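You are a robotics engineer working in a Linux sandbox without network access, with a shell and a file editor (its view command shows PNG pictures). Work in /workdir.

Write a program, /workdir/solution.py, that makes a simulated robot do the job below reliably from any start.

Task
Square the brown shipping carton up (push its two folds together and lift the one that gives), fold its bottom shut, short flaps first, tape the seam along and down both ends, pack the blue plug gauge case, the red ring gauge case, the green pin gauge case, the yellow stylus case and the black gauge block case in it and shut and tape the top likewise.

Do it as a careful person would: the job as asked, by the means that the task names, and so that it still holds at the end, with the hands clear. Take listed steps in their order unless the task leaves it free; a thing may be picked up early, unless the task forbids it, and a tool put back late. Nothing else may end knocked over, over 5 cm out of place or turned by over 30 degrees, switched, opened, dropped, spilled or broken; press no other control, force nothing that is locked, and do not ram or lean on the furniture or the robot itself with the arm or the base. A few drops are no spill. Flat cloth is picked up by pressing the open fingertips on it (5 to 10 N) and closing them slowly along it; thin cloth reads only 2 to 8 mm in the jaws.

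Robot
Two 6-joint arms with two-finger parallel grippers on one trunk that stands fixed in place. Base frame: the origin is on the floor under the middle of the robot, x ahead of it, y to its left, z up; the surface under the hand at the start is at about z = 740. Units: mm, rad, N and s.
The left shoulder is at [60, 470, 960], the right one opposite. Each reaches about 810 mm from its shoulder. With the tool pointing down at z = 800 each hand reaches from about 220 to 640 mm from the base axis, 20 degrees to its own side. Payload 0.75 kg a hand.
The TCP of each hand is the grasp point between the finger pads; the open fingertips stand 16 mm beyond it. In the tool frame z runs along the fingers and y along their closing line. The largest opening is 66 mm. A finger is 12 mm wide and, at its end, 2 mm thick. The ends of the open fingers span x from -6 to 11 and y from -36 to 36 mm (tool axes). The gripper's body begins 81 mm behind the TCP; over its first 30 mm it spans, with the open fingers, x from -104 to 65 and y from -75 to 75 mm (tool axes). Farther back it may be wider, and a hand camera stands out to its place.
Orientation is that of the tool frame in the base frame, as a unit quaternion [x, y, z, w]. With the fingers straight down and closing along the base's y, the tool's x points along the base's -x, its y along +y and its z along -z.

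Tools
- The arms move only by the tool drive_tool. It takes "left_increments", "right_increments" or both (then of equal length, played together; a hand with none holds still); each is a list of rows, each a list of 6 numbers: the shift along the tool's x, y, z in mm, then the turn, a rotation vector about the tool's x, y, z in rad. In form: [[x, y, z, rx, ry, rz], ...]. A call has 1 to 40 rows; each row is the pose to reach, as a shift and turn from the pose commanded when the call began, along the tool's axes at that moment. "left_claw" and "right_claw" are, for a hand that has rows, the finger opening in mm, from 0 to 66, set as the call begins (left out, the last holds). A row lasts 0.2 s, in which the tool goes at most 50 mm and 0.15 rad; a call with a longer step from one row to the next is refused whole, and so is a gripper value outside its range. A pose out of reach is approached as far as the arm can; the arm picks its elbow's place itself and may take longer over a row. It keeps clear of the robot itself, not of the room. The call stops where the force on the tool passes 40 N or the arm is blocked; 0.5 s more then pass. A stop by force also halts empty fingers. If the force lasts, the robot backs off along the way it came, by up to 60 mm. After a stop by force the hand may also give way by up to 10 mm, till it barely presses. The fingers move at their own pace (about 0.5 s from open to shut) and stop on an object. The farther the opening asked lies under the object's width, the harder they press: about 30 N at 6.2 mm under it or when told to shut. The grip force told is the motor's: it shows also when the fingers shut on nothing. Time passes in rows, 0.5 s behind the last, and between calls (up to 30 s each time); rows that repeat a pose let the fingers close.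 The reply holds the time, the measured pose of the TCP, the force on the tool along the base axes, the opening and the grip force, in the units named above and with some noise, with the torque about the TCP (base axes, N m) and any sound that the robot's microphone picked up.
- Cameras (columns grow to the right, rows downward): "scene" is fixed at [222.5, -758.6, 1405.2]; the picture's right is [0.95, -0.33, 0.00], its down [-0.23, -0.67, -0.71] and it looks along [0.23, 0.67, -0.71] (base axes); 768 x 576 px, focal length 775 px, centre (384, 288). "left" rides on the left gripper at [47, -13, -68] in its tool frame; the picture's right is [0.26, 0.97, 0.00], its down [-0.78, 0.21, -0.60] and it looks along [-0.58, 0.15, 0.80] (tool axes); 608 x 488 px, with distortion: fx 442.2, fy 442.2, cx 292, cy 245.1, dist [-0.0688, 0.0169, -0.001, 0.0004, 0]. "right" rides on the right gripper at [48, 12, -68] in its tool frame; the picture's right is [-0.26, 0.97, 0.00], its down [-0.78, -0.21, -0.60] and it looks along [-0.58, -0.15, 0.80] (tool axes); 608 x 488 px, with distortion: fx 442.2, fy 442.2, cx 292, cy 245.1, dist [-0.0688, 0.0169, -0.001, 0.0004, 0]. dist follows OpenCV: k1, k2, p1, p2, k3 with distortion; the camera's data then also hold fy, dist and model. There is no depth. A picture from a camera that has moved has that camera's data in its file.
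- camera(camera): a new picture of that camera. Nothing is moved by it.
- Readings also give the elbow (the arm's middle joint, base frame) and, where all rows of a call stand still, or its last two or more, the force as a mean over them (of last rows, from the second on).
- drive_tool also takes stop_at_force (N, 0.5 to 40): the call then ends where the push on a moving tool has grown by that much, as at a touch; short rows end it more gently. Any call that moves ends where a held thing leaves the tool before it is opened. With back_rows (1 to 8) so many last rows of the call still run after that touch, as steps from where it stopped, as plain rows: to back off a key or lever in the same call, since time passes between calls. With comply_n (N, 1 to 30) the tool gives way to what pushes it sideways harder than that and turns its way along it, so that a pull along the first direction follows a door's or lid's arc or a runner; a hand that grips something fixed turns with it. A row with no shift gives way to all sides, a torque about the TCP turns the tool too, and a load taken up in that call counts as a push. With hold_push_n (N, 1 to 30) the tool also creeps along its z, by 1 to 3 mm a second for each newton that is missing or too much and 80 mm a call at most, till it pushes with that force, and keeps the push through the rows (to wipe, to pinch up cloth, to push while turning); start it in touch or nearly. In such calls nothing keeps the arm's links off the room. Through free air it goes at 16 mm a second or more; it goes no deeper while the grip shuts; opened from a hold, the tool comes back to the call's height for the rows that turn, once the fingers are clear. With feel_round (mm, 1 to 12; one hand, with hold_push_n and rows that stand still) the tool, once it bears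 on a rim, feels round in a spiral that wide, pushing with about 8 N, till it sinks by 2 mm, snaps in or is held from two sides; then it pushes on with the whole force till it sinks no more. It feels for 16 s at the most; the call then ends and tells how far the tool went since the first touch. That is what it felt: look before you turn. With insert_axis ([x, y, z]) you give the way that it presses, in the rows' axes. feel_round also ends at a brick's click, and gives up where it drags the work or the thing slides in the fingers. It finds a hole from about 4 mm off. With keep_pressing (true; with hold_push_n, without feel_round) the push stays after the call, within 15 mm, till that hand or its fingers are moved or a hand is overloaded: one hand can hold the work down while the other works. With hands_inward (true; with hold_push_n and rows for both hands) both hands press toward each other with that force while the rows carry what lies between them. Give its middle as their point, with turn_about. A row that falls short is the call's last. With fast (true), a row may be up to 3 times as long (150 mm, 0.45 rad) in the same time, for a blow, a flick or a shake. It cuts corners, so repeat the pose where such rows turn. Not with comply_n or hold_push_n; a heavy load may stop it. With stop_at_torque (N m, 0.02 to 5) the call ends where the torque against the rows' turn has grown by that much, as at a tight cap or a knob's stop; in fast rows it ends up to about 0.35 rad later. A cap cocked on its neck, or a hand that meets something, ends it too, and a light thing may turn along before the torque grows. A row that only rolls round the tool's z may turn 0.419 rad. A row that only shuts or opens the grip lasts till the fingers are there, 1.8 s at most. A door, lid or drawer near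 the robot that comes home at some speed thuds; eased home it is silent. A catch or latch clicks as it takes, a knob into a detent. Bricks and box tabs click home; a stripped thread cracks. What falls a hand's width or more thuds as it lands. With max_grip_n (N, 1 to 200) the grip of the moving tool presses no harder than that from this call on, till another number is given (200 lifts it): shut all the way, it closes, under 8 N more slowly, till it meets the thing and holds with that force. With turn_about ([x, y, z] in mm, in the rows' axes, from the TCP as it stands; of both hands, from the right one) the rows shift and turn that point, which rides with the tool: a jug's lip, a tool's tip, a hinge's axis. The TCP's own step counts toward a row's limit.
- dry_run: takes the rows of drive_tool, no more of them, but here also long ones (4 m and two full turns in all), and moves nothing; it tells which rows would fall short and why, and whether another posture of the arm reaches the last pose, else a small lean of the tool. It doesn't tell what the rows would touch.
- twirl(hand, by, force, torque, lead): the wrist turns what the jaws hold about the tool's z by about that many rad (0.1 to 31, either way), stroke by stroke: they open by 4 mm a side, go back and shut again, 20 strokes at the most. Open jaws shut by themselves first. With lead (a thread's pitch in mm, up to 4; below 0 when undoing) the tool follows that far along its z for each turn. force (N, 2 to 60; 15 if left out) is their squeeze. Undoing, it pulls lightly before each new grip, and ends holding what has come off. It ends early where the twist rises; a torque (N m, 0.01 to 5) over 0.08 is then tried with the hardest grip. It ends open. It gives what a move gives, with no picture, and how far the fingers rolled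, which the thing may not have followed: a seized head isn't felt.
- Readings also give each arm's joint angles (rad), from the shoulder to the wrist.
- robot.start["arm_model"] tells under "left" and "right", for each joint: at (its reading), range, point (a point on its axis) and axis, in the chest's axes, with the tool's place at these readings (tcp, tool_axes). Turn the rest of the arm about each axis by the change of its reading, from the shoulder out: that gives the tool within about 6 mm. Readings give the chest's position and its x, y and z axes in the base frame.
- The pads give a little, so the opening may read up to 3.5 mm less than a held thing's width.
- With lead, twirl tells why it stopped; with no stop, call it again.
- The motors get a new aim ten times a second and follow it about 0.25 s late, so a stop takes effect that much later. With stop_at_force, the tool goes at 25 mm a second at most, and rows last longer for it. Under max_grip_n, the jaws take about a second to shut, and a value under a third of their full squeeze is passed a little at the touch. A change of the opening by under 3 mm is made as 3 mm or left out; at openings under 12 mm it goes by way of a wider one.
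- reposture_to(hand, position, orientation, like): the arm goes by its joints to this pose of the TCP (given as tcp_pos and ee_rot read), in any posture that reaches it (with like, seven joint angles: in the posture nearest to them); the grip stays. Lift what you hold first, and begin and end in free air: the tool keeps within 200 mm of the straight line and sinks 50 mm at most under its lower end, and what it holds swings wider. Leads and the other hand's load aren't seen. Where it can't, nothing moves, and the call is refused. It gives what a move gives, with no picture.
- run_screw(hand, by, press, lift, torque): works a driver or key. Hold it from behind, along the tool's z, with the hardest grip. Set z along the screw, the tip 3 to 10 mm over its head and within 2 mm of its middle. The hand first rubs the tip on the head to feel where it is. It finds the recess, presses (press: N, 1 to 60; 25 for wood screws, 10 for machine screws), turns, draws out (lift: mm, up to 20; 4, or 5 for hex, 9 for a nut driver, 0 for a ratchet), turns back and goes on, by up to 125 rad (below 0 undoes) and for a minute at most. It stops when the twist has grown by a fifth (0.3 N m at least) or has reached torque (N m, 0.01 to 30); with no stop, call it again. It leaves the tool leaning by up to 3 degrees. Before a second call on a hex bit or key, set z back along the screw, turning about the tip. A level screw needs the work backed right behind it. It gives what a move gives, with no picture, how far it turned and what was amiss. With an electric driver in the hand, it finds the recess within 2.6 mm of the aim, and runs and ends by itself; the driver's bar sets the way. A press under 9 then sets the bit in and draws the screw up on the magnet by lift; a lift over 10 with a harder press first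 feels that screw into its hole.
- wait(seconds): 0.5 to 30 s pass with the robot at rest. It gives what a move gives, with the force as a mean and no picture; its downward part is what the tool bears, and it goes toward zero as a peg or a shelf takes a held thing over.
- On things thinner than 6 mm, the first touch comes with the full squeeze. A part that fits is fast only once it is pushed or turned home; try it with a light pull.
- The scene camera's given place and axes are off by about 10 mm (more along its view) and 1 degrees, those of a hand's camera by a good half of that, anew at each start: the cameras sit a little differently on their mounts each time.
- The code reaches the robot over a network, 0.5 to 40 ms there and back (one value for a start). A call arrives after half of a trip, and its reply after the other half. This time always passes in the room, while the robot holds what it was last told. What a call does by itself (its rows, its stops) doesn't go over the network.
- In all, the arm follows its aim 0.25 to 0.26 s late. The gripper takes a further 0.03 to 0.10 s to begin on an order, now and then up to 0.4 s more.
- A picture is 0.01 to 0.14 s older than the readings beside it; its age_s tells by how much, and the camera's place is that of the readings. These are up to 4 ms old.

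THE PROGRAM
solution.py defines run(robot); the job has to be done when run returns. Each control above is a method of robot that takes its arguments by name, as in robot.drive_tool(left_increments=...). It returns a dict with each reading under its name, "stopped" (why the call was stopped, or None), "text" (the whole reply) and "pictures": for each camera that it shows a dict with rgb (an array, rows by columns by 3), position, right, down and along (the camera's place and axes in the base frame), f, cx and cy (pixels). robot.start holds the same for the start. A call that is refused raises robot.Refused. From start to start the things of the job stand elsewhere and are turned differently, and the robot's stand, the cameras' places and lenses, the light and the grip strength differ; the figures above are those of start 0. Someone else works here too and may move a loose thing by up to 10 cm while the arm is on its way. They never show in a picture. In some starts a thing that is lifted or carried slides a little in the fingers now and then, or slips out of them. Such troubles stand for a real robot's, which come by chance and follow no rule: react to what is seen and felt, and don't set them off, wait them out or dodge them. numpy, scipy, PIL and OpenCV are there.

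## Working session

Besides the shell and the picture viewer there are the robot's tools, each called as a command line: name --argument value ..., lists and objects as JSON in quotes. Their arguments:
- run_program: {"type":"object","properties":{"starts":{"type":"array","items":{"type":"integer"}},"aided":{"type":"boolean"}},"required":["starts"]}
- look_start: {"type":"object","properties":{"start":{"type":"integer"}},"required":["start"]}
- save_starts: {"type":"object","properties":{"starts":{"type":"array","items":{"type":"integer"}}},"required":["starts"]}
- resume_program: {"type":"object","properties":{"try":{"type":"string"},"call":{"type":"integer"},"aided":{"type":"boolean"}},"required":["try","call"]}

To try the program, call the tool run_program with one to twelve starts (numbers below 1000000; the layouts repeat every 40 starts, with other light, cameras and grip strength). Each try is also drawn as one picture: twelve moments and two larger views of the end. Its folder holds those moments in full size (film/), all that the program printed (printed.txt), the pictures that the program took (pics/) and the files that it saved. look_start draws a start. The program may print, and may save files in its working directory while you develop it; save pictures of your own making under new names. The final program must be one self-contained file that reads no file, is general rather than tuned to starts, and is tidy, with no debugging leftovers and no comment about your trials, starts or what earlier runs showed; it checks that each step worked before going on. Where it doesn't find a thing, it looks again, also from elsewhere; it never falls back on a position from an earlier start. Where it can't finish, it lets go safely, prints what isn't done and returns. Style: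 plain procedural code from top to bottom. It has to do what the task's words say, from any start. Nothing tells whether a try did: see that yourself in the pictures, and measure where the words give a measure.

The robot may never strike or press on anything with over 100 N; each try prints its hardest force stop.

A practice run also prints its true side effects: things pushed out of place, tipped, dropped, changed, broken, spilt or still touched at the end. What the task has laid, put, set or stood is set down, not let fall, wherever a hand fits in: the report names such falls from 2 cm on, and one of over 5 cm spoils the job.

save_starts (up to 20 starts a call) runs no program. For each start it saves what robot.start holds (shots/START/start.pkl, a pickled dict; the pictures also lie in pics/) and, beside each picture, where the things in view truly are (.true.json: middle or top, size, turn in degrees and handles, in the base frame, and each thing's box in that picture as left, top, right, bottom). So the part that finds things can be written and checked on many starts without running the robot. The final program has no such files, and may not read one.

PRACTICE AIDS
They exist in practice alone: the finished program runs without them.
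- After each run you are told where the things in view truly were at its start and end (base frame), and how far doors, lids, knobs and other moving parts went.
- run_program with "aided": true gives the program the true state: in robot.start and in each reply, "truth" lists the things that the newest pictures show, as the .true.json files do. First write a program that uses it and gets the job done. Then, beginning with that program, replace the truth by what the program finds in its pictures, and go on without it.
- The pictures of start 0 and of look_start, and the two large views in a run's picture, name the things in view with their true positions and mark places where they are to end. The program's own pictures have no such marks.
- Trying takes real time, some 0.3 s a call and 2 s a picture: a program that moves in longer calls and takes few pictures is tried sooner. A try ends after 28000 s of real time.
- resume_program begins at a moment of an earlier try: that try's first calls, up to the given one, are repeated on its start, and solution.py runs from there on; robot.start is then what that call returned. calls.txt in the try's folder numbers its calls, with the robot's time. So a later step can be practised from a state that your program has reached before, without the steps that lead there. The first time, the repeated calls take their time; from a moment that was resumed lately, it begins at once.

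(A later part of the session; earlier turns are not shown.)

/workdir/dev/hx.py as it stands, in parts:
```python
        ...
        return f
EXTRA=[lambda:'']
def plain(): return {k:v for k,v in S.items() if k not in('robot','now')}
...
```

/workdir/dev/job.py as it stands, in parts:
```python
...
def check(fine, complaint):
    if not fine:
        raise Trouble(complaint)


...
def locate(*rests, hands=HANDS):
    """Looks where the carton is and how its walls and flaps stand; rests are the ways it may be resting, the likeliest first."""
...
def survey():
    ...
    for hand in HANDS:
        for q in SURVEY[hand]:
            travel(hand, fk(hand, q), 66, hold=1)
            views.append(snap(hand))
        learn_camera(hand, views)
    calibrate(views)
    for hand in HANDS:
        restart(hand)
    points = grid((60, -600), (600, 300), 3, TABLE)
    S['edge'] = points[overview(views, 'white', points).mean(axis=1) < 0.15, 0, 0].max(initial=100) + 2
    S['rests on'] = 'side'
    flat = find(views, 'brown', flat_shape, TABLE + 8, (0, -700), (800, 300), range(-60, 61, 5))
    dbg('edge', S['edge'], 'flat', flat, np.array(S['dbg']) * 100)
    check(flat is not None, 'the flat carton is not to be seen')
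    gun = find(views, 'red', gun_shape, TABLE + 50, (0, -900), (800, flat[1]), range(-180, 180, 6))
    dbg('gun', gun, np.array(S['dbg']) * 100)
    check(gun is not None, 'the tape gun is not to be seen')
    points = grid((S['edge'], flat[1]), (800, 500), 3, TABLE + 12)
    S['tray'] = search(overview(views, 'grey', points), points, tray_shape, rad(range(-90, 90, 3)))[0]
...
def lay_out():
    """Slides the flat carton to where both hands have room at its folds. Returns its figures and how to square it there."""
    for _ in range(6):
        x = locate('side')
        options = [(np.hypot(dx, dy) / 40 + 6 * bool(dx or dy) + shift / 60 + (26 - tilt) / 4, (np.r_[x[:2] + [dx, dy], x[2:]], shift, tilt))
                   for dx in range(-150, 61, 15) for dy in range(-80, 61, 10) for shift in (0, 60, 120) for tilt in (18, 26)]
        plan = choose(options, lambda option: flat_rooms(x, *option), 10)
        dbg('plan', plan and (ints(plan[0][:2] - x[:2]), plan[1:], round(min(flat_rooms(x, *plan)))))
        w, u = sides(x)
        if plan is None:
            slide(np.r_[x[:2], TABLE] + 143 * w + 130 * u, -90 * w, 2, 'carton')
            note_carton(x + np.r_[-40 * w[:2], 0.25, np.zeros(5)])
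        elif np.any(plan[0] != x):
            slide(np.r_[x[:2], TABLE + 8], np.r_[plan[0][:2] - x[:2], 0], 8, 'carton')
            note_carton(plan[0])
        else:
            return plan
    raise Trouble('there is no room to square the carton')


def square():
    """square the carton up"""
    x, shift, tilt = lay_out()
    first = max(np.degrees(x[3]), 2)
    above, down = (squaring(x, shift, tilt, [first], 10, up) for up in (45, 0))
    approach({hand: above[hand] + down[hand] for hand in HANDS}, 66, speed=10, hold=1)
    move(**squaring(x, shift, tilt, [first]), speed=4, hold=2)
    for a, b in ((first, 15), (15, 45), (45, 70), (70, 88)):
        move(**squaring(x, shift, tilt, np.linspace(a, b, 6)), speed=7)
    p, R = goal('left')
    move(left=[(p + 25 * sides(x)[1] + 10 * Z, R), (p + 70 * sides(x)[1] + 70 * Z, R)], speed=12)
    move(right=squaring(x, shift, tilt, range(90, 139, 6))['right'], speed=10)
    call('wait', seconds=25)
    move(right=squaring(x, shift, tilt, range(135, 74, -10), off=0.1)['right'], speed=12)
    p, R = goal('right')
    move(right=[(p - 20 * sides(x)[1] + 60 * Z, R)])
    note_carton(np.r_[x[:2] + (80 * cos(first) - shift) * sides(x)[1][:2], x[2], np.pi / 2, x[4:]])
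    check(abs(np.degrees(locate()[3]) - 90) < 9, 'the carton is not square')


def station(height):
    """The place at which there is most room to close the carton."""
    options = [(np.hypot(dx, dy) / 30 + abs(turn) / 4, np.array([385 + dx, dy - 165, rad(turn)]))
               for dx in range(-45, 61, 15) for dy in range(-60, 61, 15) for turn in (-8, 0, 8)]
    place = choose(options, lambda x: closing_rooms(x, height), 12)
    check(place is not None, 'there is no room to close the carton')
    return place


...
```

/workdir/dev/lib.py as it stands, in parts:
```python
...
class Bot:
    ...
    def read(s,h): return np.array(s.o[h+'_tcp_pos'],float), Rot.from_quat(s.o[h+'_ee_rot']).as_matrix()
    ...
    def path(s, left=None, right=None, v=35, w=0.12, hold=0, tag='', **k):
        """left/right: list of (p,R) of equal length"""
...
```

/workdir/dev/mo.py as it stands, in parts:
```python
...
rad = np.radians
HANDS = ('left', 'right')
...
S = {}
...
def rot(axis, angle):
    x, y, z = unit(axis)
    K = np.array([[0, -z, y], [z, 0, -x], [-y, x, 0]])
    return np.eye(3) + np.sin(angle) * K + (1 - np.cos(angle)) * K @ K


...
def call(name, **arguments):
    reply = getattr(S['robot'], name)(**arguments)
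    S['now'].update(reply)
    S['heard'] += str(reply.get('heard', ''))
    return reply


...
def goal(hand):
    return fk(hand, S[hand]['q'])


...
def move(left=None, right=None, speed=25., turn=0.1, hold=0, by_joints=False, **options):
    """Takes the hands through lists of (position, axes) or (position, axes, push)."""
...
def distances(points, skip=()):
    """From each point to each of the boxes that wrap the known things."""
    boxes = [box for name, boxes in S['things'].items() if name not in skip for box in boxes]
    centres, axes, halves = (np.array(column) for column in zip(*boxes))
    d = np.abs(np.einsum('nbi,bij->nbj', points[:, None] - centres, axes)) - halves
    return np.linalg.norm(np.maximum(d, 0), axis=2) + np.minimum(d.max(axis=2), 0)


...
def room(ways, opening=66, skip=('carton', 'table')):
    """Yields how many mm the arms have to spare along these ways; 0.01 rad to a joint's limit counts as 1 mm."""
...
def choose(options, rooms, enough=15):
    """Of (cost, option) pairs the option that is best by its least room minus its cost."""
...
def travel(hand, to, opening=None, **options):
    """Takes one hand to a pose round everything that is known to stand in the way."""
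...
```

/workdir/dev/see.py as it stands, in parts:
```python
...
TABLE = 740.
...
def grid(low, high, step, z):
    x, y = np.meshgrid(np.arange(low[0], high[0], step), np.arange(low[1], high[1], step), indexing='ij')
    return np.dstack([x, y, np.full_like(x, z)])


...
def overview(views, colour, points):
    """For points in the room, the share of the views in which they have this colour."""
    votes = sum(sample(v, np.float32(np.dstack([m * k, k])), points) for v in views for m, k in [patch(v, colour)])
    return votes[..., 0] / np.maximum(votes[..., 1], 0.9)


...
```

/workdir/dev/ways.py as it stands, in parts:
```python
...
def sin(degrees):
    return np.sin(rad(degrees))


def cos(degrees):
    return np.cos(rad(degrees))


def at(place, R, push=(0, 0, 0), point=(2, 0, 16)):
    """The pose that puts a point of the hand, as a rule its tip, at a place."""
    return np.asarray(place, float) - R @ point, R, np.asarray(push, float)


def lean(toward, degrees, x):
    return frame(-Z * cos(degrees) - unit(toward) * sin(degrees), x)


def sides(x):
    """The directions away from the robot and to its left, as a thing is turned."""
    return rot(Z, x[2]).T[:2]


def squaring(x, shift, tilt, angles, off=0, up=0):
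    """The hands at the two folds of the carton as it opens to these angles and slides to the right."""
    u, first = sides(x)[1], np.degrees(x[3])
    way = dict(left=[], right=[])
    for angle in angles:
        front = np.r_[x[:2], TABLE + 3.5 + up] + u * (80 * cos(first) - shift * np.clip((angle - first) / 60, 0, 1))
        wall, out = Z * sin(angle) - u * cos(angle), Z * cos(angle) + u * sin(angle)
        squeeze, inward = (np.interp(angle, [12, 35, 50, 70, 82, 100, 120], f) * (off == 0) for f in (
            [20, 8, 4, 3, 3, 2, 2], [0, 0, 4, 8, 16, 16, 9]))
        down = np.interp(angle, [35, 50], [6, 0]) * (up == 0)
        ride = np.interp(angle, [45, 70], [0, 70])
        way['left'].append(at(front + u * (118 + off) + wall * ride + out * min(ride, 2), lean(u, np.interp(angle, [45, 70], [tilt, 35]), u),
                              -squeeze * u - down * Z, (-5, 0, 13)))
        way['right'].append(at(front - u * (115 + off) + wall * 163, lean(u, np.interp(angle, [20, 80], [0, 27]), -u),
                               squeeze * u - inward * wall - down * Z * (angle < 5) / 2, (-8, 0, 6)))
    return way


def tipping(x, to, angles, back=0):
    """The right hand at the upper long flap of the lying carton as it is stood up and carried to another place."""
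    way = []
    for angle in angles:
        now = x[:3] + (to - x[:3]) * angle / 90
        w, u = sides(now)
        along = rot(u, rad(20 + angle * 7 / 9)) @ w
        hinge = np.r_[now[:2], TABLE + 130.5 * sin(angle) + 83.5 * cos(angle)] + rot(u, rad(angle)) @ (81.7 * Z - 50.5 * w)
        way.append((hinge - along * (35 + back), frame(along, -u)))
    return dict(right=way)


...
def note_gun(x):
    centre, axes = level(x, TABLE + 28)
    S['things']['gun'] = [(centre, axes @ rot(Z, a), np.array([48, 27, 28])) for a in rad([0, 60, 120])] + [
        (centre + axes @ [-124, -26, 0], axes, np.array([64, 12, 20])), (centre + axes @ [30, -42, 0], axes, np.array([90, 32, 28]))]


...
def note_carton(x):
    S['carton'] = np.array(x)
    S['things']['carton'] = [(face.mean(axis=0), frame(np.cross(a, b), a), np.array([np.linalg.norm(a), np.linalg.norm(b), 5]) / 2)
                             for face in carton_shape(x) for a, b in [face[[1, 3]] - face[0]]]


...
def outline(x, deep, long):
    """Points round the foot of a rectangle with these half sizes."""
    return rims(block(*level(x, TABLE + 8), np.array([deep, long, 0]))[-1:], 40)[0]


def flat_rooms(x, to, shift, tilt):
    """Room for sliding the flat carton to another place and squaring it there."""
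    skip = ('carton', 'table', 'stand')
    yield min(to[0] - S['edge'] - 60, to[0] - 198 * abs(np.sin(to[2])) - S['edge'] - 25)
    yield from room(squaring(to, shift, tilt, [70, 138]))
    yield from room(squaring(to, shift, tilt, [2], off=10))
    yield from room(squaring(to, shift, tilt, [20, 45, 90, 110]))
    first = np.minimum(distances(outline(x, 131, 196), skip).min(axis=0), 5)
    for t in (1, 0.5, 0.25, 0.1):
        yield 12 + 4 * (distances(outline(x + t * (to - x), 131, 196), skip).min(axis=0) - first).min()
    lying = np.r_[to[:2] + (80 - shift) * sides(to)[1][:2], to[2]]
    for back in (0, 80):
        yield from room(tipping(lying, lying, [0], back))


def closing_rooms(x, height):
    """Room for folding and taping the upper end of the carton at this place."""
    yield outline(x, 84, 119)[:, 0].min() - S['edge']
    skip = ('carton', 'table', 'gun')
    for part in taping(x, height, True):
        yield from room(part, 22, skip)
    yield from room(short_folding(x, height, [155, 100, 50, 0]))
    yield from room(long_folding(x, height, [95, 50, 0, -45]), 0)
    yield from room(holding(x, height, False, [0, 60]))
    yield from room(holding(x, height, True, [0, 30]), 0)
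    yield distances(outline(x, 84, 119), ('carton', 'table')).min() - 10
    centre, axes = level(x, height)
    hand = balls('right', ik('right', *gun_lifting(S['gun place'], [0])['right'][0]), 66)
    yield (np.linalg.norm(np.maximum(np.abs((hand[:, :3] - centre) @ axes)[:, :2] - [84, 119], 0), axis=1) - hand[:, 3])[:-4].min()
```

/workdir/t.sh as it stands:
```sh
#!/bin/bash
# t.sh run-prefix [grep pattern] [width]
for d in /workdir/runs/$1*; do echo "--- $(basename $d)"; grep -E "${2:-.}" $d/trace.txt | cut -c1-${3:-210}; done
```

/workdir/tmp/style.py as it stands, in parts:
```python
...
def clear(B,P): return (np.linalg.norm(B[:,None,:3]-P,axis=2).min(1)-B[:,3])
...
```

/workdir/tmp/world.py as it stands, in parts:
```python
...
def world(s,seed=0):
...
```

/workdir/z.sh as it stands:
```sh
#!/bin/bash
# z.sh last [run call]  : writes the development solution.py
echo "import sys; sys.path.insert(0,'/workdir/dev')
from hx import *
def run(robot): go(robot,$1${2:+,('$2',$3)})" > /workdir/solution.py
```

```bash
cd /workdir; ./t.sh 059
```

```text
--- 059_start13
=== step 0 survey call 2 t=2 real 2
   . 47 edge 281 flat [460 -276 -1] [96 88]
   . 47 gun [590 -564 0] [73 97]
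   . 47 blue [559 113 0] [67 97] [549 111 758] y-92
   . 47 red [577 26 2] [53 97] [566 24 759] y-92
   . 47 green [414 31 0] [55 98] [404 30 760] y-92
   . 47 yellow [432 117 0] [72 95] [422 115 757] y-92
   . 47 black [495 28 -2] [67 72] [484 27 758] y-92
=== step 1 slide_gun call 47 t=101 real 196
   . 49 gun [555 -576 5] [87 100] [541 -576 769] y4
#51 approach<slide r[563 -566 802] e[-1 1 -2] F[1 0 2] w0   | M[449 -275 746] y-30 t-0,0 
#52 slide<slide_gun r[562 -565 796] e[-2 1 0] F[-2 0 19] w0   | M[449 -275 746] y-30 t-0,0 
#53 slide<slide_gun r[564 -617 796] e[-1 -6 0] F[-8 6 9] w0   | M[449 -275 746] y-30 t-0,0 
#54 slide<slide_gun r[565 -613 854] e[0 -2 -2] F[0 0 -3] w0   | M[449 -275 746] y-30 t-0,0 
   . 56 gun [558 -626 7] [91 97] [544 -627 769] y7
=== step 2 square call 56 t=119 real 231
   . 60 locate side [460 -275] [-30 0 4 -2 -2 0] q0.98 | M[449 -275 746] y-30 t-0,-0
   . 60 plan None
  !!  Trouble('the right hand has no room to slide the carton') ['square:178', 'lay_out:166', 'slide:136', 'check:15']
e
    x, shift, tilt = lay_out()
                     ~~~~~~~^^
  File "/workdir/dev/job.py", line 166, in lay_out
    slide(np.r_[x[:2], TABLE] + 143 * w + 130 * u, -90 * w, 2, 'carton')
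    ~~~~~^^^^^^^^^^^^^^^^^^^^^^^^^^^^^^^^^^^^^^^^^^^^^^^^^^^^^^^^^^^^^^^
  File "/workdir/dev/job.py", line 136, in slide
    check(R is not None, f'the right hand has no room to slide the {thing}')
    ~~~~~^^^^^^^^^^^^^^^^^^^^^^^^^^^^^^^^^^^^^^^^^^^^^^^^^^^^^^^^^^^^^^^^^^^
  File "/workdir/dev/job.py", line 15, in check
    raise Trouble(complaint)
mo.Trouble: the right hand has no room to slide the carton
--- 059_start38
=== step 0 survey call 2 t=2 real 3
   . 47 edge 491 flat [410 -182 0] [72 85]
   . 47 gun None [30 38]
  !!  Trouble('the tape gun is not to be seen') ['survey:112', 'check:15']
~~~~~^^^^^^^
  File "/workdir/dev/hx.py", line 60, in attempt
    try: return _attempt(inner,*a)
                ~~~~~~~~^^^^^^^^^^
  File "/workdir/dev/job.py", line 221, in attempt
    return step(*arguments)
  File "/workdir/dev/hx.py", line 56, in inner
    try: return step(*a)
                ~~~~^^^^
  File "/workdir/dev/job.py", line 112, in survey
    check(gun is not None, 'the tape gun is not to be seen')
    ~~~~~^^^^^^^^^^^^^^^^^^^^^^^^^^^^^^^^^^^^^^^^^^^^^^^^^^^
  File "/workdir/dev/job.py", line 15, in check
    raise Trouble(complaint)
mo.Trouble: the tape gun is not to be seen
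--- 059_start7
=== step 0 survey call 2 t=2 real 2
   . 47 edge 311 flat [509 -275 0] [90 86]
   . 47 gun [532 -538 0] [63 93]
   . 47 blue [574 120 0] [66 95] [583 113 758] y-85
   . 47 red [601 36 0] [50 96] [610 29 759] y-85
   . 47 green [440 21 0] [54 96] [449 16 760] y-85
   . 47 yellow [447 109 0] [68 92] [457 102 757] y-85
   . 47 black [520 28 -1] [72 79] [529 22 758] y-85
=== step 1 slide_gun call 47 t=102 real 193
   . 49 gun [496 -546 -3] [84 96] [497 -550 769] y-4
#51 approach<slide r[506 -537 804] e[0 1 0] F[1 0 2] w0   | M[514 -279 746] y10 t-0,-0 
#52 slide<slide_gun r[504 -536 794] e[-3 1 -2] F[-1 -1 14] w0   | M[514 -279 746] y10 t-0,-0 
#53 slide<slide_gun r[506 -586 795] e[-2 -4 -1] F[-4 4 11] w0   | M[514 -279 746] y10 t-0,-0 
#54 slide<slide_gun r[506 -584 854] e[-1 -2 -2] F[0 0 -5] w0   | M[514 -279 746] y10 t-0,-0 
   . 56 gun [500 -593 1] [93 96] [499 -600 769] y0
=== step 2 square call 56 t=119 real 228
   . 60 locate side [508 -271] [11 2 8 6 -1 6] q0.88 | M[514 -279 747] y10 t-0,-0
   . 60 plan ('[-75 -20]', (0, 26), 10)
#62 approach<slide r[507 -271 755] e[-1 0 -1] F[0 0 2] w0   | M[514 -279 747] y10 t-0,-0 
#63 slide<lay_out r[507 -271 753] e[-1 0 5] F[-4 -3 24] w0   | M[514 -279 746] y10 t-0,-0 
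#64 slide<lay_out r[436 -289 754] e[3 1 6] F[10 3 12] w0   | M[444 -296 746] y11 t-0,-0 
#65 slide<lay_out r[432 -290 806] e[-1 0 -2] F[0 -1 -4] w0   | M[442 -297 747] y11 t-0,-0 
   . 69 locate side [436 -292] [11 2 3 -6 -2 6] q0.85 | M[442 -297 746] y11 t-0,-0
   . 69 plan ('[0 0]', (0, 26), 8)
#72 approach<square l[396 -83 743] e[-1 -1 5] F[-5 11 15] w66 r[476 -507 740] e[-2 -1 1] F[-3 0 13] w65   | M[442 -297 747] y11 t-0,0 
#73 square l[395 -99 743] e[-4 -6 5] F[-6 19 8] w66 r[476 -493 741] e[0 3 2] F[8 -19 8] w66   | M[445 -297 747] y10 t0,-0 
#74 square l[395 -99 743] e[-4 -6 5] F[-10 24 10] w66 r[472 -489 776] e[-2 2 0] F[5 -17 -1] w66   | LW=15 M[444 -296 764] y10 t1,-0 
#75 square l[395 -98 743] e[-3 -6 5] F[-9 14 7] w66 r[466 -451 851] e[-1 0 0] F[2 -7 0] w66   | LW=46 M[441 -276 801] y10 t1,-0 
#76 square l[396 -101 744] e[-6 14 -59] F[-6 9 1] w66 r[459 -398 890] e[3 -4 -1] F[4 1 1] w66 stopped in row 16 (left hand): the arm was blocked (hand on something   | LW=71 M[438 -250 821] y10 t1,-0 
  !!  Trouble('stopped in row 16 (left hand): the arm was blocked (hand on something outside); the commanded pose is now the measured one') ['square:184', 'move:194', 'play:167']
nts)
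  File "/workdir/dev/hx.py", line 56, in inner
    try: return step(*a)
                ~~~~^^^^
  File "/workdir/dev/job.py", line 184, in square
    move(**squaring(x, shift, tilt, np.linspace(a, b, 6)), speed=7)
    ~~~~^^^^^^^^^^^^^^^^^^^^^^^^^^^^^^^^^^^^^^^^^^^^^^^^^^^^^^^^^^^
  File "/workdir/dev/mo.py", line 194, in move
    play(tracks, **options)
    ~~~~^^^^^^^^^^^^^^^^^^^
  File "/workdir/dev/mo.py", line 167, in play
    raise Trouble(stopped)
mo.Trouble: stopped in row 16 (left hand): the arm was blocked (hand on something outside); the commanded pose is now the measured one
```

```bash
cd /workdir; ls runs/059_start7/film; tail -5 runs/059_start7/calls.txt
```

```text
00_0s.png
01_14s.png
02_27s.png
03_41s.png
04_54s.png
05_72s.png
06_79s.png
07_101s.png
08_114s.png
09_132s.png
10_149s.png
11_163s.png
74 153.5 s drive_tool
75 157.2 s drive_tool
76 161.2 s drive_tool
77 161.9 s reposture_to
78 162.7 s reposture_to
```

View /workdir/runs/059_start7/film.png

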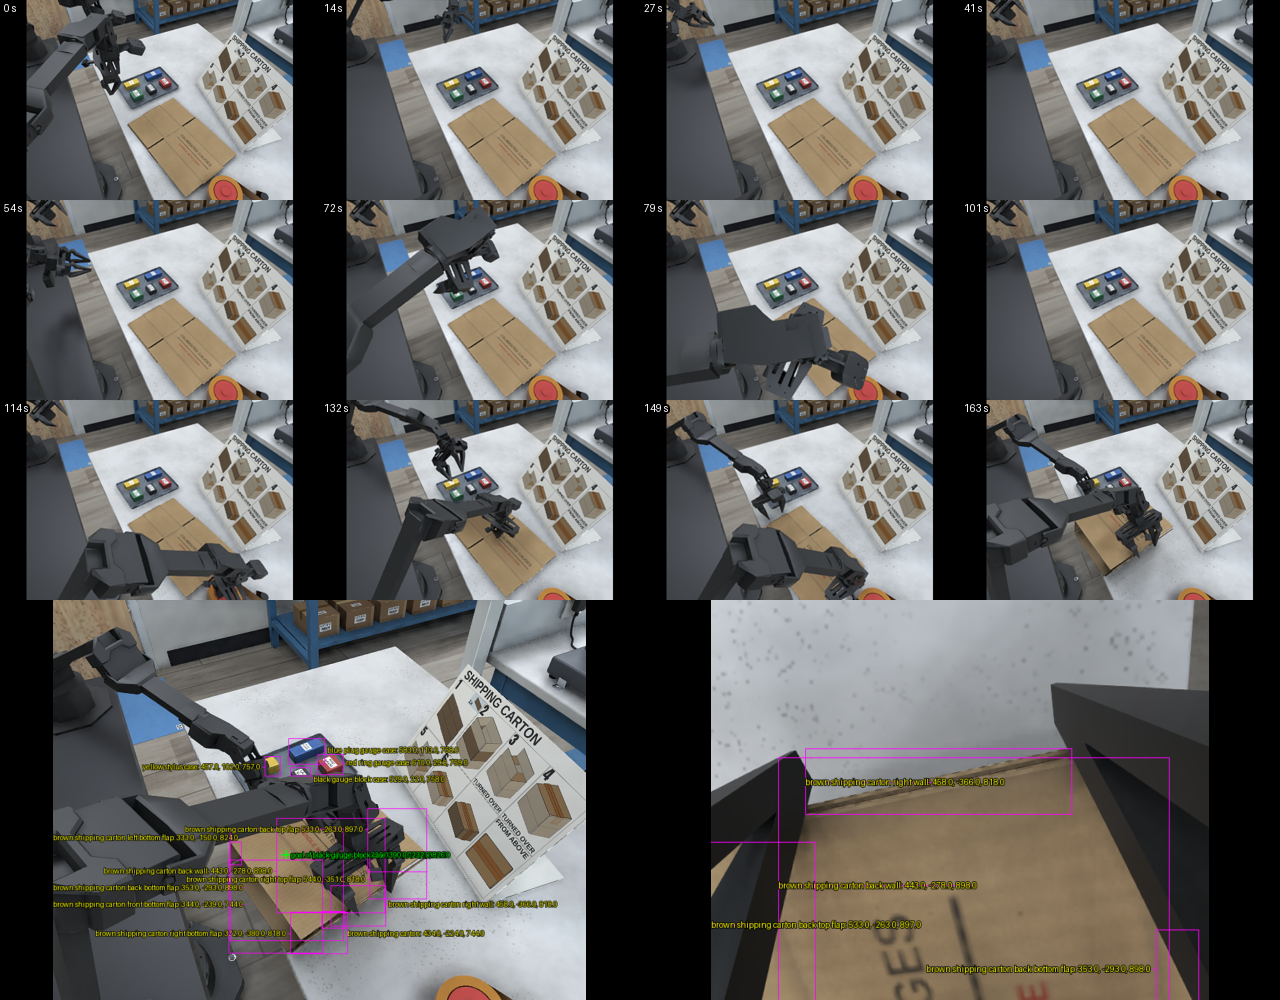

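```bash
cd /workdir; sed -i 's/for a, b in ((first, 15), (15, 45), (45, 70), (70, 88)):/for a, b in ((first, 15), (15, 45), (45, 48), (48, 51), (51, 55), (55, 60), (60, 70), (70, 88)):/' dev/job.py
sed -i "s/EXTRA=\[lambda:''\]/EXTRA=[lambda:str(np.round(S['now']['left_joint angles'],2).tolist())]/" dev/hx.py; ./z.sh 3 059_start7 56
cat > tmp/vw.py <<'E'
import sys,pickle,glob; sys.path.insert(0,'/workdir/dev')
from job import *
np.set_printoptions(precision=2,suppress=True,linewidth=200)
def load(run):
    s,V=pickle.load(open(glob.glob(f'/workdir/runs/{run}/views.pkl')[0],'rb')); S.clear(); S.update(s); S['now']=dict(left_gripper_width=66,right_gripper_width=66); return V
E
cat > tmp/e1.py <<'E'
from vw import *
ims=[]
for r in ('059_start38','059_start7','059_start13'):
    V=load(r)[:20]; points=grid((60,-700),(700,400),3,TABLE); o=overview(V,'white',points); ims.append(np.uint8(255*o[::-1,::-1]))
    print(o.mean(axis=1)[::4])
cv2.imwrite('a.png',np.hstack(ims))
E
cd tmp; python3 e1.py
```

```text
[0.   0.   0.   0.   0.   0.   0.   0.   0.   0.   0.01 0.01 0.02 0.45 0.87 0.99 1.   0.92 0.69 0.48 0.37 0.35 0.34 0.34 0.33 0.33 0.31 0.28 0.25 0.22 0.21 0.22 0.22 0.23 0.22 0.24 0.28 0.33 0.36
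 0.38 0.43 0.63 0.71 0.83 0.91 0.95 0.89 0.9  0.95 0.95 0.92 0.83 0.79 0.74]
[0.   0.   0.   0.   0.   0.   0.   0.   0.   0.   0.01 0.02 0.02 0.04 0.04 0.05 0.05 0.08 0.11 0.16 0.27 0.42 0.52 0.65 0.74 0.77 0.74 0.66 0.57 0.5  0.47 0.43 0.4  0.38 0.37 0.35 0.34 0.33 0.34
 0.33 0.32 0.33 0.32 0.33 0.35 0.4  0.43 0.44 0.51 0.56 0.63 0.7  0.8  0.83]
[0.   0.   0.   0.   0.   0.   0.01 0.01 0.01 0.02 0.03 0.06 0.08 0.08 0.1  0.17 0.38 0.58 0.71 0.76 0.79 0.76 0.68 0.65 0.61 0.57 0.54 0.51 0.46 0.41 0.38 0.35 0.34 0.33 0.34 0.36 0.38 0.4  0.41
 0.44 0.48 0.5  0.5  0.51 0.54 0.6  0.67 0.73 0.79 0.84 0.83 0.9  0.91 0.91]
```

resume_program --try "059_start7" --call 56 --aided true

```text
start 7: the program ran to its end; ended at 212 s after 34 calls; force stops 0; side effects: none; picture: runs/060_start7/film.png
truly, at the start (base frame, mm): brown shipping carton middle [500.0, -200.0, 742.0], turned -80.0 degrees; blue plug gauge case middle [583.0, 113.0, 758.0], turned -85.0 degrees; brown shipping carton inside top [456.0, -208.0, 823.0], turned -80.0 degrees; red ring gauge case middle [610.0, 29.0, 759.0], turned -85.0 degrees; green pin gauge case middle [449.0, 16.0, 760.0], turned -85.0 degrees; yellow stylus case middle [457.0, 102.0, 757.0], turned -85.0 degrees; black gauge block case middle [529.0, 22.0, 758.0], turned -85.0 degrees; brown shipping carton left bottom flap middle [407.0, -181.0, 748.0], turned to 0.0 degrees (shut 90.0, open 0.0); grey outgoing tray middle [525.0, 62.0, 748.0], turned -85.0 degrees; brown shipping carton front bottom flap middle [410.0, -216.0, 742.0], turned to 0.0 degrees (shut 90.0, open 0.0); brown shipping carton left wall middle [493.0, -165.0, 748.0], turned to 2.0 degrees (shut 90.0, open 0.0); brown shipping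 carton back bottom flap middle [439.0, -374.0, 751.0], turned to 0.0 degrees (shut 90.0, open 0.0); brown shipping carton left top flap middle [579.0, -150.0, 748.0], turned to 0.0 degrees (shut 90.0, open 0.0); brown shipping carton right bottom flap middle [449.0, -408.0, 745.0], turned to -0.0 degrees (shut 90.0, open 0.0); brown shipping carton front top flap middle [590.0, -183.0, 742.0], turned to 0.0 degrees (shut 90.0, open 0.0); brown shipping carton back wall middle [529.0, -357.0, 751.0], turned to 178.0 degrees (shut 90.0, open 0.0)
truly, at the end (base frame, mm): brown shipping carton middle [438.0, -235.0, 742.0], turned -79.0 degrees; blue plug gauge case middle [583.0, 113.0, 758.0], turned -85.0 degrees; red ring gauge case middle [610.0, 29.0, 759.0], turned -85.0 degrees; green pin gauge case middle [449.0, 16.0, 760.0], turned -85.0 degrees; yellow stylus case middle [457.0, 102.0, 757.0], turned -85.0 degrees; black gauge block case middle [529.0, 22.0, 758.0], turned -85.0 degrees; brown shipping carton back bottom flap middle [355.0, -286.0, 902.0], turned to 0.2 degrees (shut 90.0, open 0.0); brown shipping carton back wall middle [444.0, -268.0, 902.0], turned to 102.0 degrees (shut 90.0, open 0.0); brown shipping carton right bottom flap middle [378.0, -383.0, 821.0], turned to 0.0 degrees (shut 90.0, open 0.0); brown shipping carton right wall middle [464.0, -366.0, 822.0], turned to 78.0 degrees (shut 90.0, open 0.0); brown shipping carton back top flap middle [534.0, -250.0, 902.0], turned to 0.2 degrees (shut 90.0, open 0.0); brown shipping carton left bottom flap middle [332.0, -154.0, 822.0], turned to 0.0 degrees (shut 90.0, open 0.0); brown shipping carton left wall middle [418.0, -137.0, 822.0], turned to 78.0 degrees (shut 90.0, open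 0.0); brown shipping carton right top flap middle [550.0, -349.0, 821.0], turned to 0.1 degrees (shut 90.0, open 0.0); brown shipping carton left top flap middle [504.0, -120.0, 822.0], turned to 0.0 degrees (shut 90.0, open 0.0); brown shipping carton front bottom flap middle [348.0, -253.0, 742.0], turned to 0.2 degrees (shut 90.0, open 0.0)
truly, parts that move: brown shipping carton left bottom flap turns from 90 (shut) to 0 (open) degrees: 0 at the start, 0 to 0 on the way, 0 at the end; brown shipping carton front bottom flap turns from 90 (shut) to 0 (open) degrees: 0 at the start, 0 to 0.2 on the way, 0.2 at the end; brown shipping carton left wall turns from 90 (shut) to 0 (open) degrees: 2 at the start, 2 to 135 on the way, 78 at the end; brown shipping carton back bottom flap turns from 90 (shut) to 0 (open) degrees: 0 at the start, 0 to 0.2 on the way, 0.2 at the end; brown shipping carton left top flap turns from 90 (shut) to 0 (open) degrees: 0 at the start, 0 to 0 on the way, 0 at the end; brown shipping carton right bottom flap turns from 90 (shut) to 0 (open) degrees: -0 at the start, -0 to -0 on the way, 0 at the end; brown shipping carton front top flap turns from 90 (shut) to 0 (open) degrees: 0 at the start, 0 to 0.1 on the way, 0.1 at the end; brown shipping carton back wall turns from 90 (shut) to 0 (open) degrees: 178 at the start, 45 to 178 on the way, 102 at the end
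```

View /workdir/tmp/a.png

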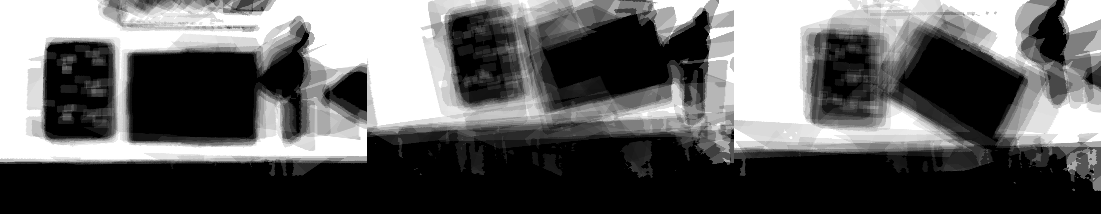

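```bash
cd /workdir; ./t.sh 060 . 250
```

```text
--- 060_start7
=== step 2 square call 56 t=119 real 178
   . 60 locate side [508 -270] [11 2 7 5 -1 2] q0.86 | M[514 -279 747] y10 t-0,-0
   . 60 plan ('[-75 -20]', (0, 26), 10)
#62 approach<slide r[507 -271 755] e[-1 -1 -1] F[2 0 1] w0   | M[514 -279 747] y10 t-0,-0 [0.83, 0.66, 0.0, 1.12, 1.1, 0.65, 0.89]
#63 slide<lay_out r[507 -271 754] e[-1 0 6] F[-2 0 25] w0   | M[514 -279 746] y10 t-0,-0 [0.83, 0.66, 0.0, 1.12, 1.1, 0.65, 0.89]
#64 slide<lay_out r[436 -289 754] e[3 1 6] F[9 3 10] w0   | M[443 -296 746] y12 t-0,-0 [0.83, 0.66, 0.0, 1.12, 1.1, 0.65, 0.89]
#65 slide<lay_out r[432 -290 806] e[-1 0 -2] F[0 0 -3] w0   | M[442 -296 747] y12 t-0,-0 [0.83, 0.66, 0.0, 1.12, 1.1, 0.65, 0.89]
   . 69 locate side [436 -291] [12 2 5 -5 -2 2] q0.86 | M[442 -296 746] y12 t-0,-0
   . 69 plan ('[0 0]', (0, 26), 11)
#72 approach<square l[391 -83 743] e[-1 0 5] F[-7 15 16] w66 r[478 -505 741] e[-3 -1 1] F[-5 0 13] w65   | M[442 -296 747] y12 t-0,0 [0.97, 1.02, 0.0, 0.98, 0.3, 0.67, -0.5]
#73 square l[391 -98 743] e[-3 -5 5] F[-11 28 11] w66 r[479 -490 741] e[0 5 2] F[8 -18 7] w66   | M[445 -296 747] y10 t1,-0 [0.98, 1.07, 0.0, 0.9, 0.29, 0.7, -0.46]
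#74 square l[391 -98 743] e[-3 -5 5] F[-5 19 13] w66 r[477 -486 776] e[-1 3 1] F[8 -16 -1] w66   | LW=15 M[444 -294 765] y10 t0,-0 [0.98, 1.07, 0.0, 0.89, 0.28, 0.7, -0.46]
#75 square l[391 -98 743] e[-3 -5 5] F[-2 8 9] w66 r[469 -449 851] e[-1 1 0] F[1 -6 0] w66   | LW=46 M[441 -275 801] y10 t1,0 [0.98, 1.07, 0.0, 0.88, 0.29, 0.7, -0.47]
#76 square l[392 -99 747] e[-3 -2 2] F[-6 11 -2] w66 r[469 -443 858] e[1 1 1] F[3 -6 1] w66   | LW=50 M[442 -272 807] y10 t2,-0 [0.98, 1.06, 0.0, 0.9, 0.3, 0.7, -0.48]
#77 square l[395 -101 752] e[-1 1 0] F[-5 10 -3] w66 r[468 -439 864] e[1 -1 2] F[3 -8 2] w66   | LW=55 M[442 -271 812] y10 t3,-0 [0.98, 1.06, 0.0, 0.88, 0.3, 0.7, -0.48]
#78 square l[396 -106 756] e[-2 1 -5] F[4 0 -4] w66 r[467 -430 874] e[2 -1 4] F[3 -7 6] w66   | LW=62 M[442 -269 819] y10 t4,0 [0.98, 1.06, 0.0, 0.88, 0.31, 0.68, -0.49]
#79 square l[396 -109 765] e[-2 4 -10] F[6 -3 -4] w66 r[464 -418 883] e[2 0 4] F[0 -7 6] w66   | LW=70 M[441 -264 828] y10 t6,-0 [0.98, 1.04, 0.0, 0.89, 0.33, 0.67, -0.5]
#80 square l[396 -115 799] e[-2 0 -4] F[8 -10 -4] w66 r[459 -390 894] e[1 3 3] F[-2 -7 10] w66   | LW=91 M[439 -253 851] y10 t15,-0 [0.97, 0.96, 0.0, 0.95, 0.39, 0.62, -0.53]
#81 square l[393 -97 808] e[-1 -2 1] F[7 -9 -2] w66 r[448 -341 900] e[1 3 -2] F[2 -3 11] w66  thud | LW=92 M[432 -222 824] y10 t0,0 [0.96, 0.87, 0.0, 1.12, 0.44, 0.55, -0.6]
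#82 square l[380 -26 876] e[0 0 -1] F[5 -6 -3] w66   | LW=92 M[432 -221 824] y10 t0,-0 [0.9, 0.55, 0.0, 1.47, 0.5, 0.55, -0.7]
#83 square r[439 -254 862] e[18 -33 14] F[-6 -26 24] w65   | LW=135 M[433 -184 811] y10 t4,-0 [0.87, 0.55, 0.0, 1.48, 0.48, 0.56, -0.71]
#84 square l[388 -6 864] e[8 20 -13] F[-2 17 -7] w66 r[440 -249 861] e[19 -29 13] F[1 -20 21] w66   | LW=135 M[434 -180 809] y10 t3,-0 [0.87, 0.55, 0.0, 1.49, 0.47, 0.57, -0.71]
#85 square r[456 -383 903] e[1 -3 7] F[4 2 6] w66   | LW=78 M[441 -251 822] y11 t0,-0 [0.89, 0.55, 0.0, 1.48, 0.5, 0.56, -0.7]
#86 square r[459 -401 954] e[0 -1 -2] F[1 0 -3] w66   | LW=78 M[441 -252 822] y11 t0,-0 [0.9, 0.55, 0.0, 1.48, 0.5, 0.56, -0.7]
   . 90 locate side [436 -245] [13 78 17 -1 3 -75] q0.90 | LW=78 M[441 -252 822] y11 t0,-0
  !!  Trouble('the carton is not square') ['square:193', 'check:15']
dir/dev/hx.py", line 60, in attempt
    try: return _attempt(inner,*a)
                ~~~~~~~~^^^^^^^^^^
  File "/workdir/dev/job.py", line 221, in attempt
    return step(*arguments)
  File "/workdir/dev/hx.py", line 56, in inner
    try: return step(*a)
                ~~~~^^^^
  File "/workdir/dev/job.py", line 193, in square
    check(abs(np.degrees(locate()[3]) - 90) < 9, 'the carton is not square')
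    ~~~~~^^^^^^^^^^^^^^^^^^^^^^^^^^^^^^^^^^^^^^^^^^^^^^^^^^^^^^^^^^^^^^^^^^^
  File "/workdir/dev/job.py", line 15, in check
    raise Trouble(complaint)
mo.Trouble: the carton is not square
```

```bash
cd /workdir; python3 - <<'E'
import re
s=open('dev/ways.py').read()
a=s.index('def squaring'); b=s.index('def tipping')
s=s[:a]+'''def squaring(x, back, angles, off=0, up=0):
    """The hands at the two folds of the carton as it opens to these angles; the left one leans back toward the robot by so many degrees."""
    w, u = sides(x)
    front = np.r_[x[:2], TABLE + 3.5 + up] + u * 80 * np.cos(x[3])
    way = dict(left=[], right=[])
    for angle in angles:
        wall = Z * sin(angle) - u * cos(angle)
        squeeze, inward = (np.interp(angle, [12, 35, 50, 65, 76, 100, 120], f) * (off == 0) for f in (
            [20, 8, 4, 3, 3, 2, 2], [0, 0, 4, 10, 16, 16, 9]))
        down = 5 * Z * (up == 0)
        R = rot(u, -rad(back)) @ lean(u, np.interp(angle, [45, 75], [26, 31]), -w)
        way['left'].append(at(front + u * (119 + off) - 2.5 * Z, R, -np.interp(angle, [65, 76], [squeeze, 0]) * u - down))
        way['right'].append(at(front - u * (115 + off) + wall * 163, lean(u, np.interp(angle, [20, 80], [0, 27]), -u),
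                               squeeze * u - inward * wall - down * (angle < 5) / 2, (-8, 0, 6)))
    return way


'''+s[b:]
a=s.index('def flat_rooms'); b=s.index('def closing_rooms')
s=s[:a]+'''def flat_rooms(x, to, back):
    """Room for sliding the flat carton to another place and squaring it there."""
    skip = ('carton', 'table', 'stand')
    yield min(to[0] - S['edge'] - 60, to[0] - 198 * abs(np.sin(to[2])) - S['edge'] - 25)
    yield from room(dict(left=squaring(to, back, [2, 76], 10)['left'] + squaring(to, back, [76])['left']), 0)
    yield from room(dict(right=squaring(to, back, [2, 20], 10)['right'] + squaring(to, back, [45, 70, 90, 110, 138])['right']))
    first = np.minimum(distances(outline(x, 131, 196), skip).min(axis=0), 5)
    for t in (1, 0.5, 0.25, 0.1):
        yield 12 + 4 * (distances(outline(x + t * (to - x), 131, 196), skip).min(axis=0) - first).min()
    lying = np.r_[to[:2] + 80 * np.cos(to[3]) * sides(to)[1][:2], to[2]]
    for back in (0, 80):
        yield from room(tipping(lying, lying, [0], back))


'''+s[b:]
open('dev/ways.py','w').write(s)
s=open('dev/job.py').read()
s=s.replace('''    S['edge'] = points[overview(views, 'white', points).mean(axis=1) < 0.15, 0, 0].max(initial=100) + 2
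''','''    S['edge'] = np.median(points[np.argmax(overview(views, 'white', points) > 0.6, axis=0), 0, 0])
''').replace("grid((60, -600), (600, 300), 3, TABLE)","grid((60, -500), (600, 160), 3, TABLE)")
s=s.replace('''shift / 60 + (26 - tilt) / 4, (np.r_[x[:2] + [dx, dy], x[2:]], shift, tilt))
                   for dx in range(-150, 61, 15) for dy in range(-80, 61, 10) for shift in (0, 60, 120) for tilt in (18, 26)]''','''back / 8, (np.r_[x[:2] + [dx, dy], x[2:]], back))
                   for dx in range(-150, 61, 15) for dy in range(-80, 61, 10) for back in BACKS]''')
a=s.index('def square()'); b=s.index('def station')
s=s[:a]+'''BACKS = (0, 8, 16, 24)


def square():
    """square the carton up"""
    x, back = lay_out()
    first, u = max(np.degrees(x[3]), 2), sides(x)[1]
    above, down = (squaring(x, back, [first], 10, up) for up in (45, 0))
    for hand, opening in zip(HANDS, (0, 66)):
        travel(hand, above[hand][0], opening)
    move(**down, speed=10, hold=1)
    move(**squaring(x, back, [first]), speed=4, hold=2)
    for a, b in ((first, 15), (15, 45), (45, 65), (65, 76)):
        move(**squaring(x, back, np.linspace(a, b, 6)), speed=7)
    p, R = goal('left')
    move(left=[(p + 12 * u + 3 * Z, R), (p + 25 * u + 50 * Z, R), (p + 110 * u + 200 * Z, R)], speed=12)
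    move(right=squaring(x, back, range(78, 139, 6))['right'], speed=10)
    call('wait', seconds=25)
    move(right=squaring(x, back, range(135, 74, -10), off=0.1)['right'], speed=12)
    p, R = goal('right')
    move(right=[(p - 20 * u + 60 * Z, R)])
    note_carton(np.r_[x[:2] + 80 * cos(first) * u[:2], x[2], np.pi / 2, x[4:]])
    check(abs(np.degrees(locate()[3]) - 90) < 9, 'the carton is not square')


'''+s[b:]
open('dev/job.py','w').write(s)
E
sed -i "s/^EXTRA=.*/EXTRA=[lambda:'']/" dev/hx.py
cat > tmp/p5.py <<'E'
from world import *
import time
for s in map(int,sys.argv[1:]):
    x=world(s); g=S['gun place']=S['gun place']-[0,45,0]; note_gun(g); t0=time.time()
    opts=[(np.hypot(dx,dy)/40+6*bool(dx or dy)+b/8,(np.r_[x[:2]+[dx,dy],x[2:]],b)) for dx in range(-150,61,15) for dy in range(-80,61,10) for b in (0,8,16,24)]
    o=choose(opts,lambda o:flat_rooms(x,*o),10)
    print(s,x[:2].round(),round(np.degrees(x[2])),o and (f'd{(o[0]-x)[:2]} back {o[1]} room {min(flat_rooms(x,*o)):.0f}'),'t%.0f'%(time.time()-t0),flush=True)
E
cd tmp; python3 p5.py $(seq 0 39)
```

```text
0 [ 392. -232.] 2 d[ 15. -40.] back 0 room 8 t0
1 [ 510. -130.] 0 d[-60. -70.] back 0 room 14 t0
2 [488. -78.] -16 None t1
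3 [ 434. -196.] -3 d[-75. -30.] back 0 room 12 t0
4 [ 524. -247.] 18 d[0. 0.] back 0 room 4 t0
5 [ 432. -183.] -16 d[-60. -40.] back 0 room 12 t0
6 [ 382. -252.] -8 d[0. 0.] back 0 room 9 t0
7 [ 514. -279.] 10 d[-90. -20.] back 0 room 11 t0
8 [ 350. -110.] 7 d[0. 0.] back 0 room 7 t0
9 [ 450. -165.] -20 d[-60. -20.] back 0 room 10 t0
10 [ 354. -302.] -4 d[0. 0.] back 0 room 9 t0
11 [ 387. -238.] 2 d[0. 0.] back 0 room 7 t0
12 [ 471. -230.] 11 d[-75. -40.] back 0 room 13 t0
13 [ 449. -275.] -30 None t0
14 [ 469. -221.] 3 d[-105.  -30.] back 0 room 11 t0
15 [ 413. -317.] -11 d[-75.   0.] back 8 room 8 t0
16 [ 471. -234.] -18 d[-75.   0.] back 8 room 5 t0
17 [ 388. -213.] 6 d[  0. -30.] back 0 room 0 t1
18 [ 460. -292.] -12 d[-75. -10.] back 16 room 5 t0
19 [ 437. -221.] 15 d[  0. -20.] back 0 room 10 t0
20 [ 444. -288.] -7 d[-90. -10.] back 0 room 7 t0
21 [ 364. -290.] 8 d[0. 0.] back 0 room 4 t0
22 [ 481. -208.] 18 d[-30.   0.] back 0 room 9 t0
23 [ 443. -275.] -3 d[0. 0.] back 8 room 7 t0
24 [ 394. -159.] -7 d[-30. -40.] back 0 room 10 t0
25 [ 335. -225.] -7 d[  0. -20.] back 0 room 7 t0
26 [ 359. -243.] 14 d[0. 0.] back 0 room 3 t0
27 [282. -82.] -23 None t1
28 [ 460. -180.] 0 d[-15. -20.] back 0 room 10 t0
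29 [ 336. -222.] -24 None t1
30 [ 360. -130.] 0 d[0. 0.] back 0 room 6 t0
31 [ 420. -171.] -2 d[-60. -30.] back 0 room 11 t0
32 [ 342. -245.] 4 d[0. 0.] back 0 room 4 t0
33 [ 457. -193.] 11 d[0. 0.] back 0 room 6 t0
34 [394. -83.] -10 d[-60. -50.] back 0 room 13 t0
35 [ 451. -145.] 3 d[  0. -40.] back 0 room 9 t0
36 [ 410. -238.] 1 d[0. 0.] back 8 room 9 t0
37 [ 437. -146.] -2 d[-45. -30.] back 0 room 12 t0
38 [ 410. -180.] 0 d[-15. -20.] back 0 room 10 t0
39 [ 410. -180.] 0 d[-15. -20.] back 0 room 10 t0
```

resume_program --try "059_start7" --call 56 --aided true

```text
start 7: the program ran to its end; ended at 205 s after 30 calls; force stops 0; side effects: none; picture: runs/061_start7/film.png
truly, at the start (base frame, mm): brown shipping carton middle [500.0, -200.0, 742.0], turned -80.0 degrees; blue plug gauge case middle [583.0, 113.0, 758.0], turned -85.0 degrees; brown shipping carton inside top [456.0, -208.0, 823.0], turned -80.0 degrees; red ring gauge case middle [610.0, 29.0, 759.0], turned -85.0 degrees; green pin gauge case middle [449.0, 16.0, 760.0], turned -85.0 degrees; yellow stylus case middle [457.0, 102.0, 757.0], turned -85.0 degrees; black gauge block case middle [529.0, 22.0, 758.0], turned -85.0 degrees; brown shipping carton left bottom flap middle [407.0, -181.0, 748.0], turned to 0.0 degrees (shut 90.0, open 0.0); grey outgoing tray middle [525.0, 62.0, 748.0], turned -85.0 degrees; brown shipping carton front bottom flap middle [410.0, -216.0, 742.0], turned to 0.0 degrees (shut 90.0, open 0.0); brown shipping carton left wall middle [493.0, -165.0, 748.0], turned to 2.0 degrees (shut 90.0, open 0.0); brown shipping carton back bottom flap middle [439.0, -374.0, 751.0], turned to 0.0 degrees (shut 90.0, open 0.0); brown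 shipping carton left top flap middle [579.0, -150.0, 748.0], turned to 0.0 degrees (shut 90.0, open 0.0); brown shipping carton right bottom flap middle [449.0, -408.0, 745.0], turned to -0.0 degrees (shut 90.0, open 0.0); brown shipping carton front top flap middle [590.0, -183.0, 742.0], turned to 0.0 degrees (shut 90.0, open 0.0); brown shipping carton back wall middle [529.0, -357.0, 751.0], turned to 178.0 degrees (shut 90.0, open 0.0)
truly, at the end (base frame, mm): brown shipping carton middle [416.0, -218.0, 742.0], turned -80.0 degrees; red ring gauge case middle [610.0, 29.0, 759.0], turned -85.0 degrees; green pin gauge case middle [449.0, 16.0, 760.0], turned -85.0 degrees; black gauge block case middle [529.0, 22.0, 758.0], turned -85.0 degrees; brown shipping carton left wall middle [396.0, -99.0, 823.0], turned to 93.0 degrees (shut 90.0, open 0.0); brown shipping carton back wall middle [415.0, -210.0, 905.0], turned to 87.0 degrees (shut 90.0, open 0.0); brown shipping carton right bottom flap middle [349.0, -344.0, 823.0], turned to 0.0 degrees (shut 90.0, open 0.0); brown shipping carton back bottom flap middle [325.0, -225.0, 905.0], turned to 0.0 degrees (shut 90.0, open 0.0); brown shipping carton left top flap middle [482.0, -84.0, 823.0], turned to -0.0 degrees (shut 90.0, open 0.0); brown shipping carton right wall middle [435.0, -329.0, 824.0], turned to 93.0 degrees (shut 90.0, open 0.0); brown shipping carton back top flap middle [505.0, -194.0, 905.0], turned to 0.0 degrees (shut 90.0, open 0.0); brown shipping carton left bottom flap middle [310.0, -114.0, 823.0], turned to -0.0 degrees (shut 90.0, open 0.0); brown shipping carton right top flap middle [521.0, -315.0, 823.0], turned to 0.0 degrees (shut 90.0, open 0.0); grey outgoing tray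 middle [525.0, 62.0, 748.0], turned -85.0 degrees; red tape gun middle [499.0, -600.0, 769.0], turned 0.0 degrees; brown shipping carton front bottom flap middle [326.0, -234.0, 742.0], turned to 0.4 degrees (shut 90.0, open 0.0)
truly, parts that move: brown shipping carton left bottom flap turns from 90 (shut) to 0 (open) degrees: 0 at the start, 0 to 0 on the way, -0 at the end; brown shipping carton front bottom flap turns from 90 (shut) to 0 (open) degrees: 0 at the start, 0 to 0.4 on the way, 0.4 at the end; brown shipping carton left wall turns from 90 (shut) to 0 (open) degrees: 2 at the start, 2 to 135 on the way, 93 at the end; brown shipping carton back bottom flap turns from 90 (shut) to 0 (open) degrees: 0 at the start, 0 to 0 on the way, 0 at the end; brown shipping carton left top flap turns from 90 (shut) to 0 (open) degrees: 0 at the start, 0 to 0 on the way, -0 at the end; brown shipping carton right bottom flap turns from 90 (shut) to 0 (open) degrees: -0 at the start, -0 to -0 on the way, 0 at the end; brown shipping carton front top flap turns from 90 (shut) to 0 (open) degrees: 0 at the start, 0 to 0.1 on the way, 0.1 at the end; brown shipping carton back wall turns from 90 (shut) to 0 (open) degrees: 178 at the start, 45 to 178 on the way, 87 at the end
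```

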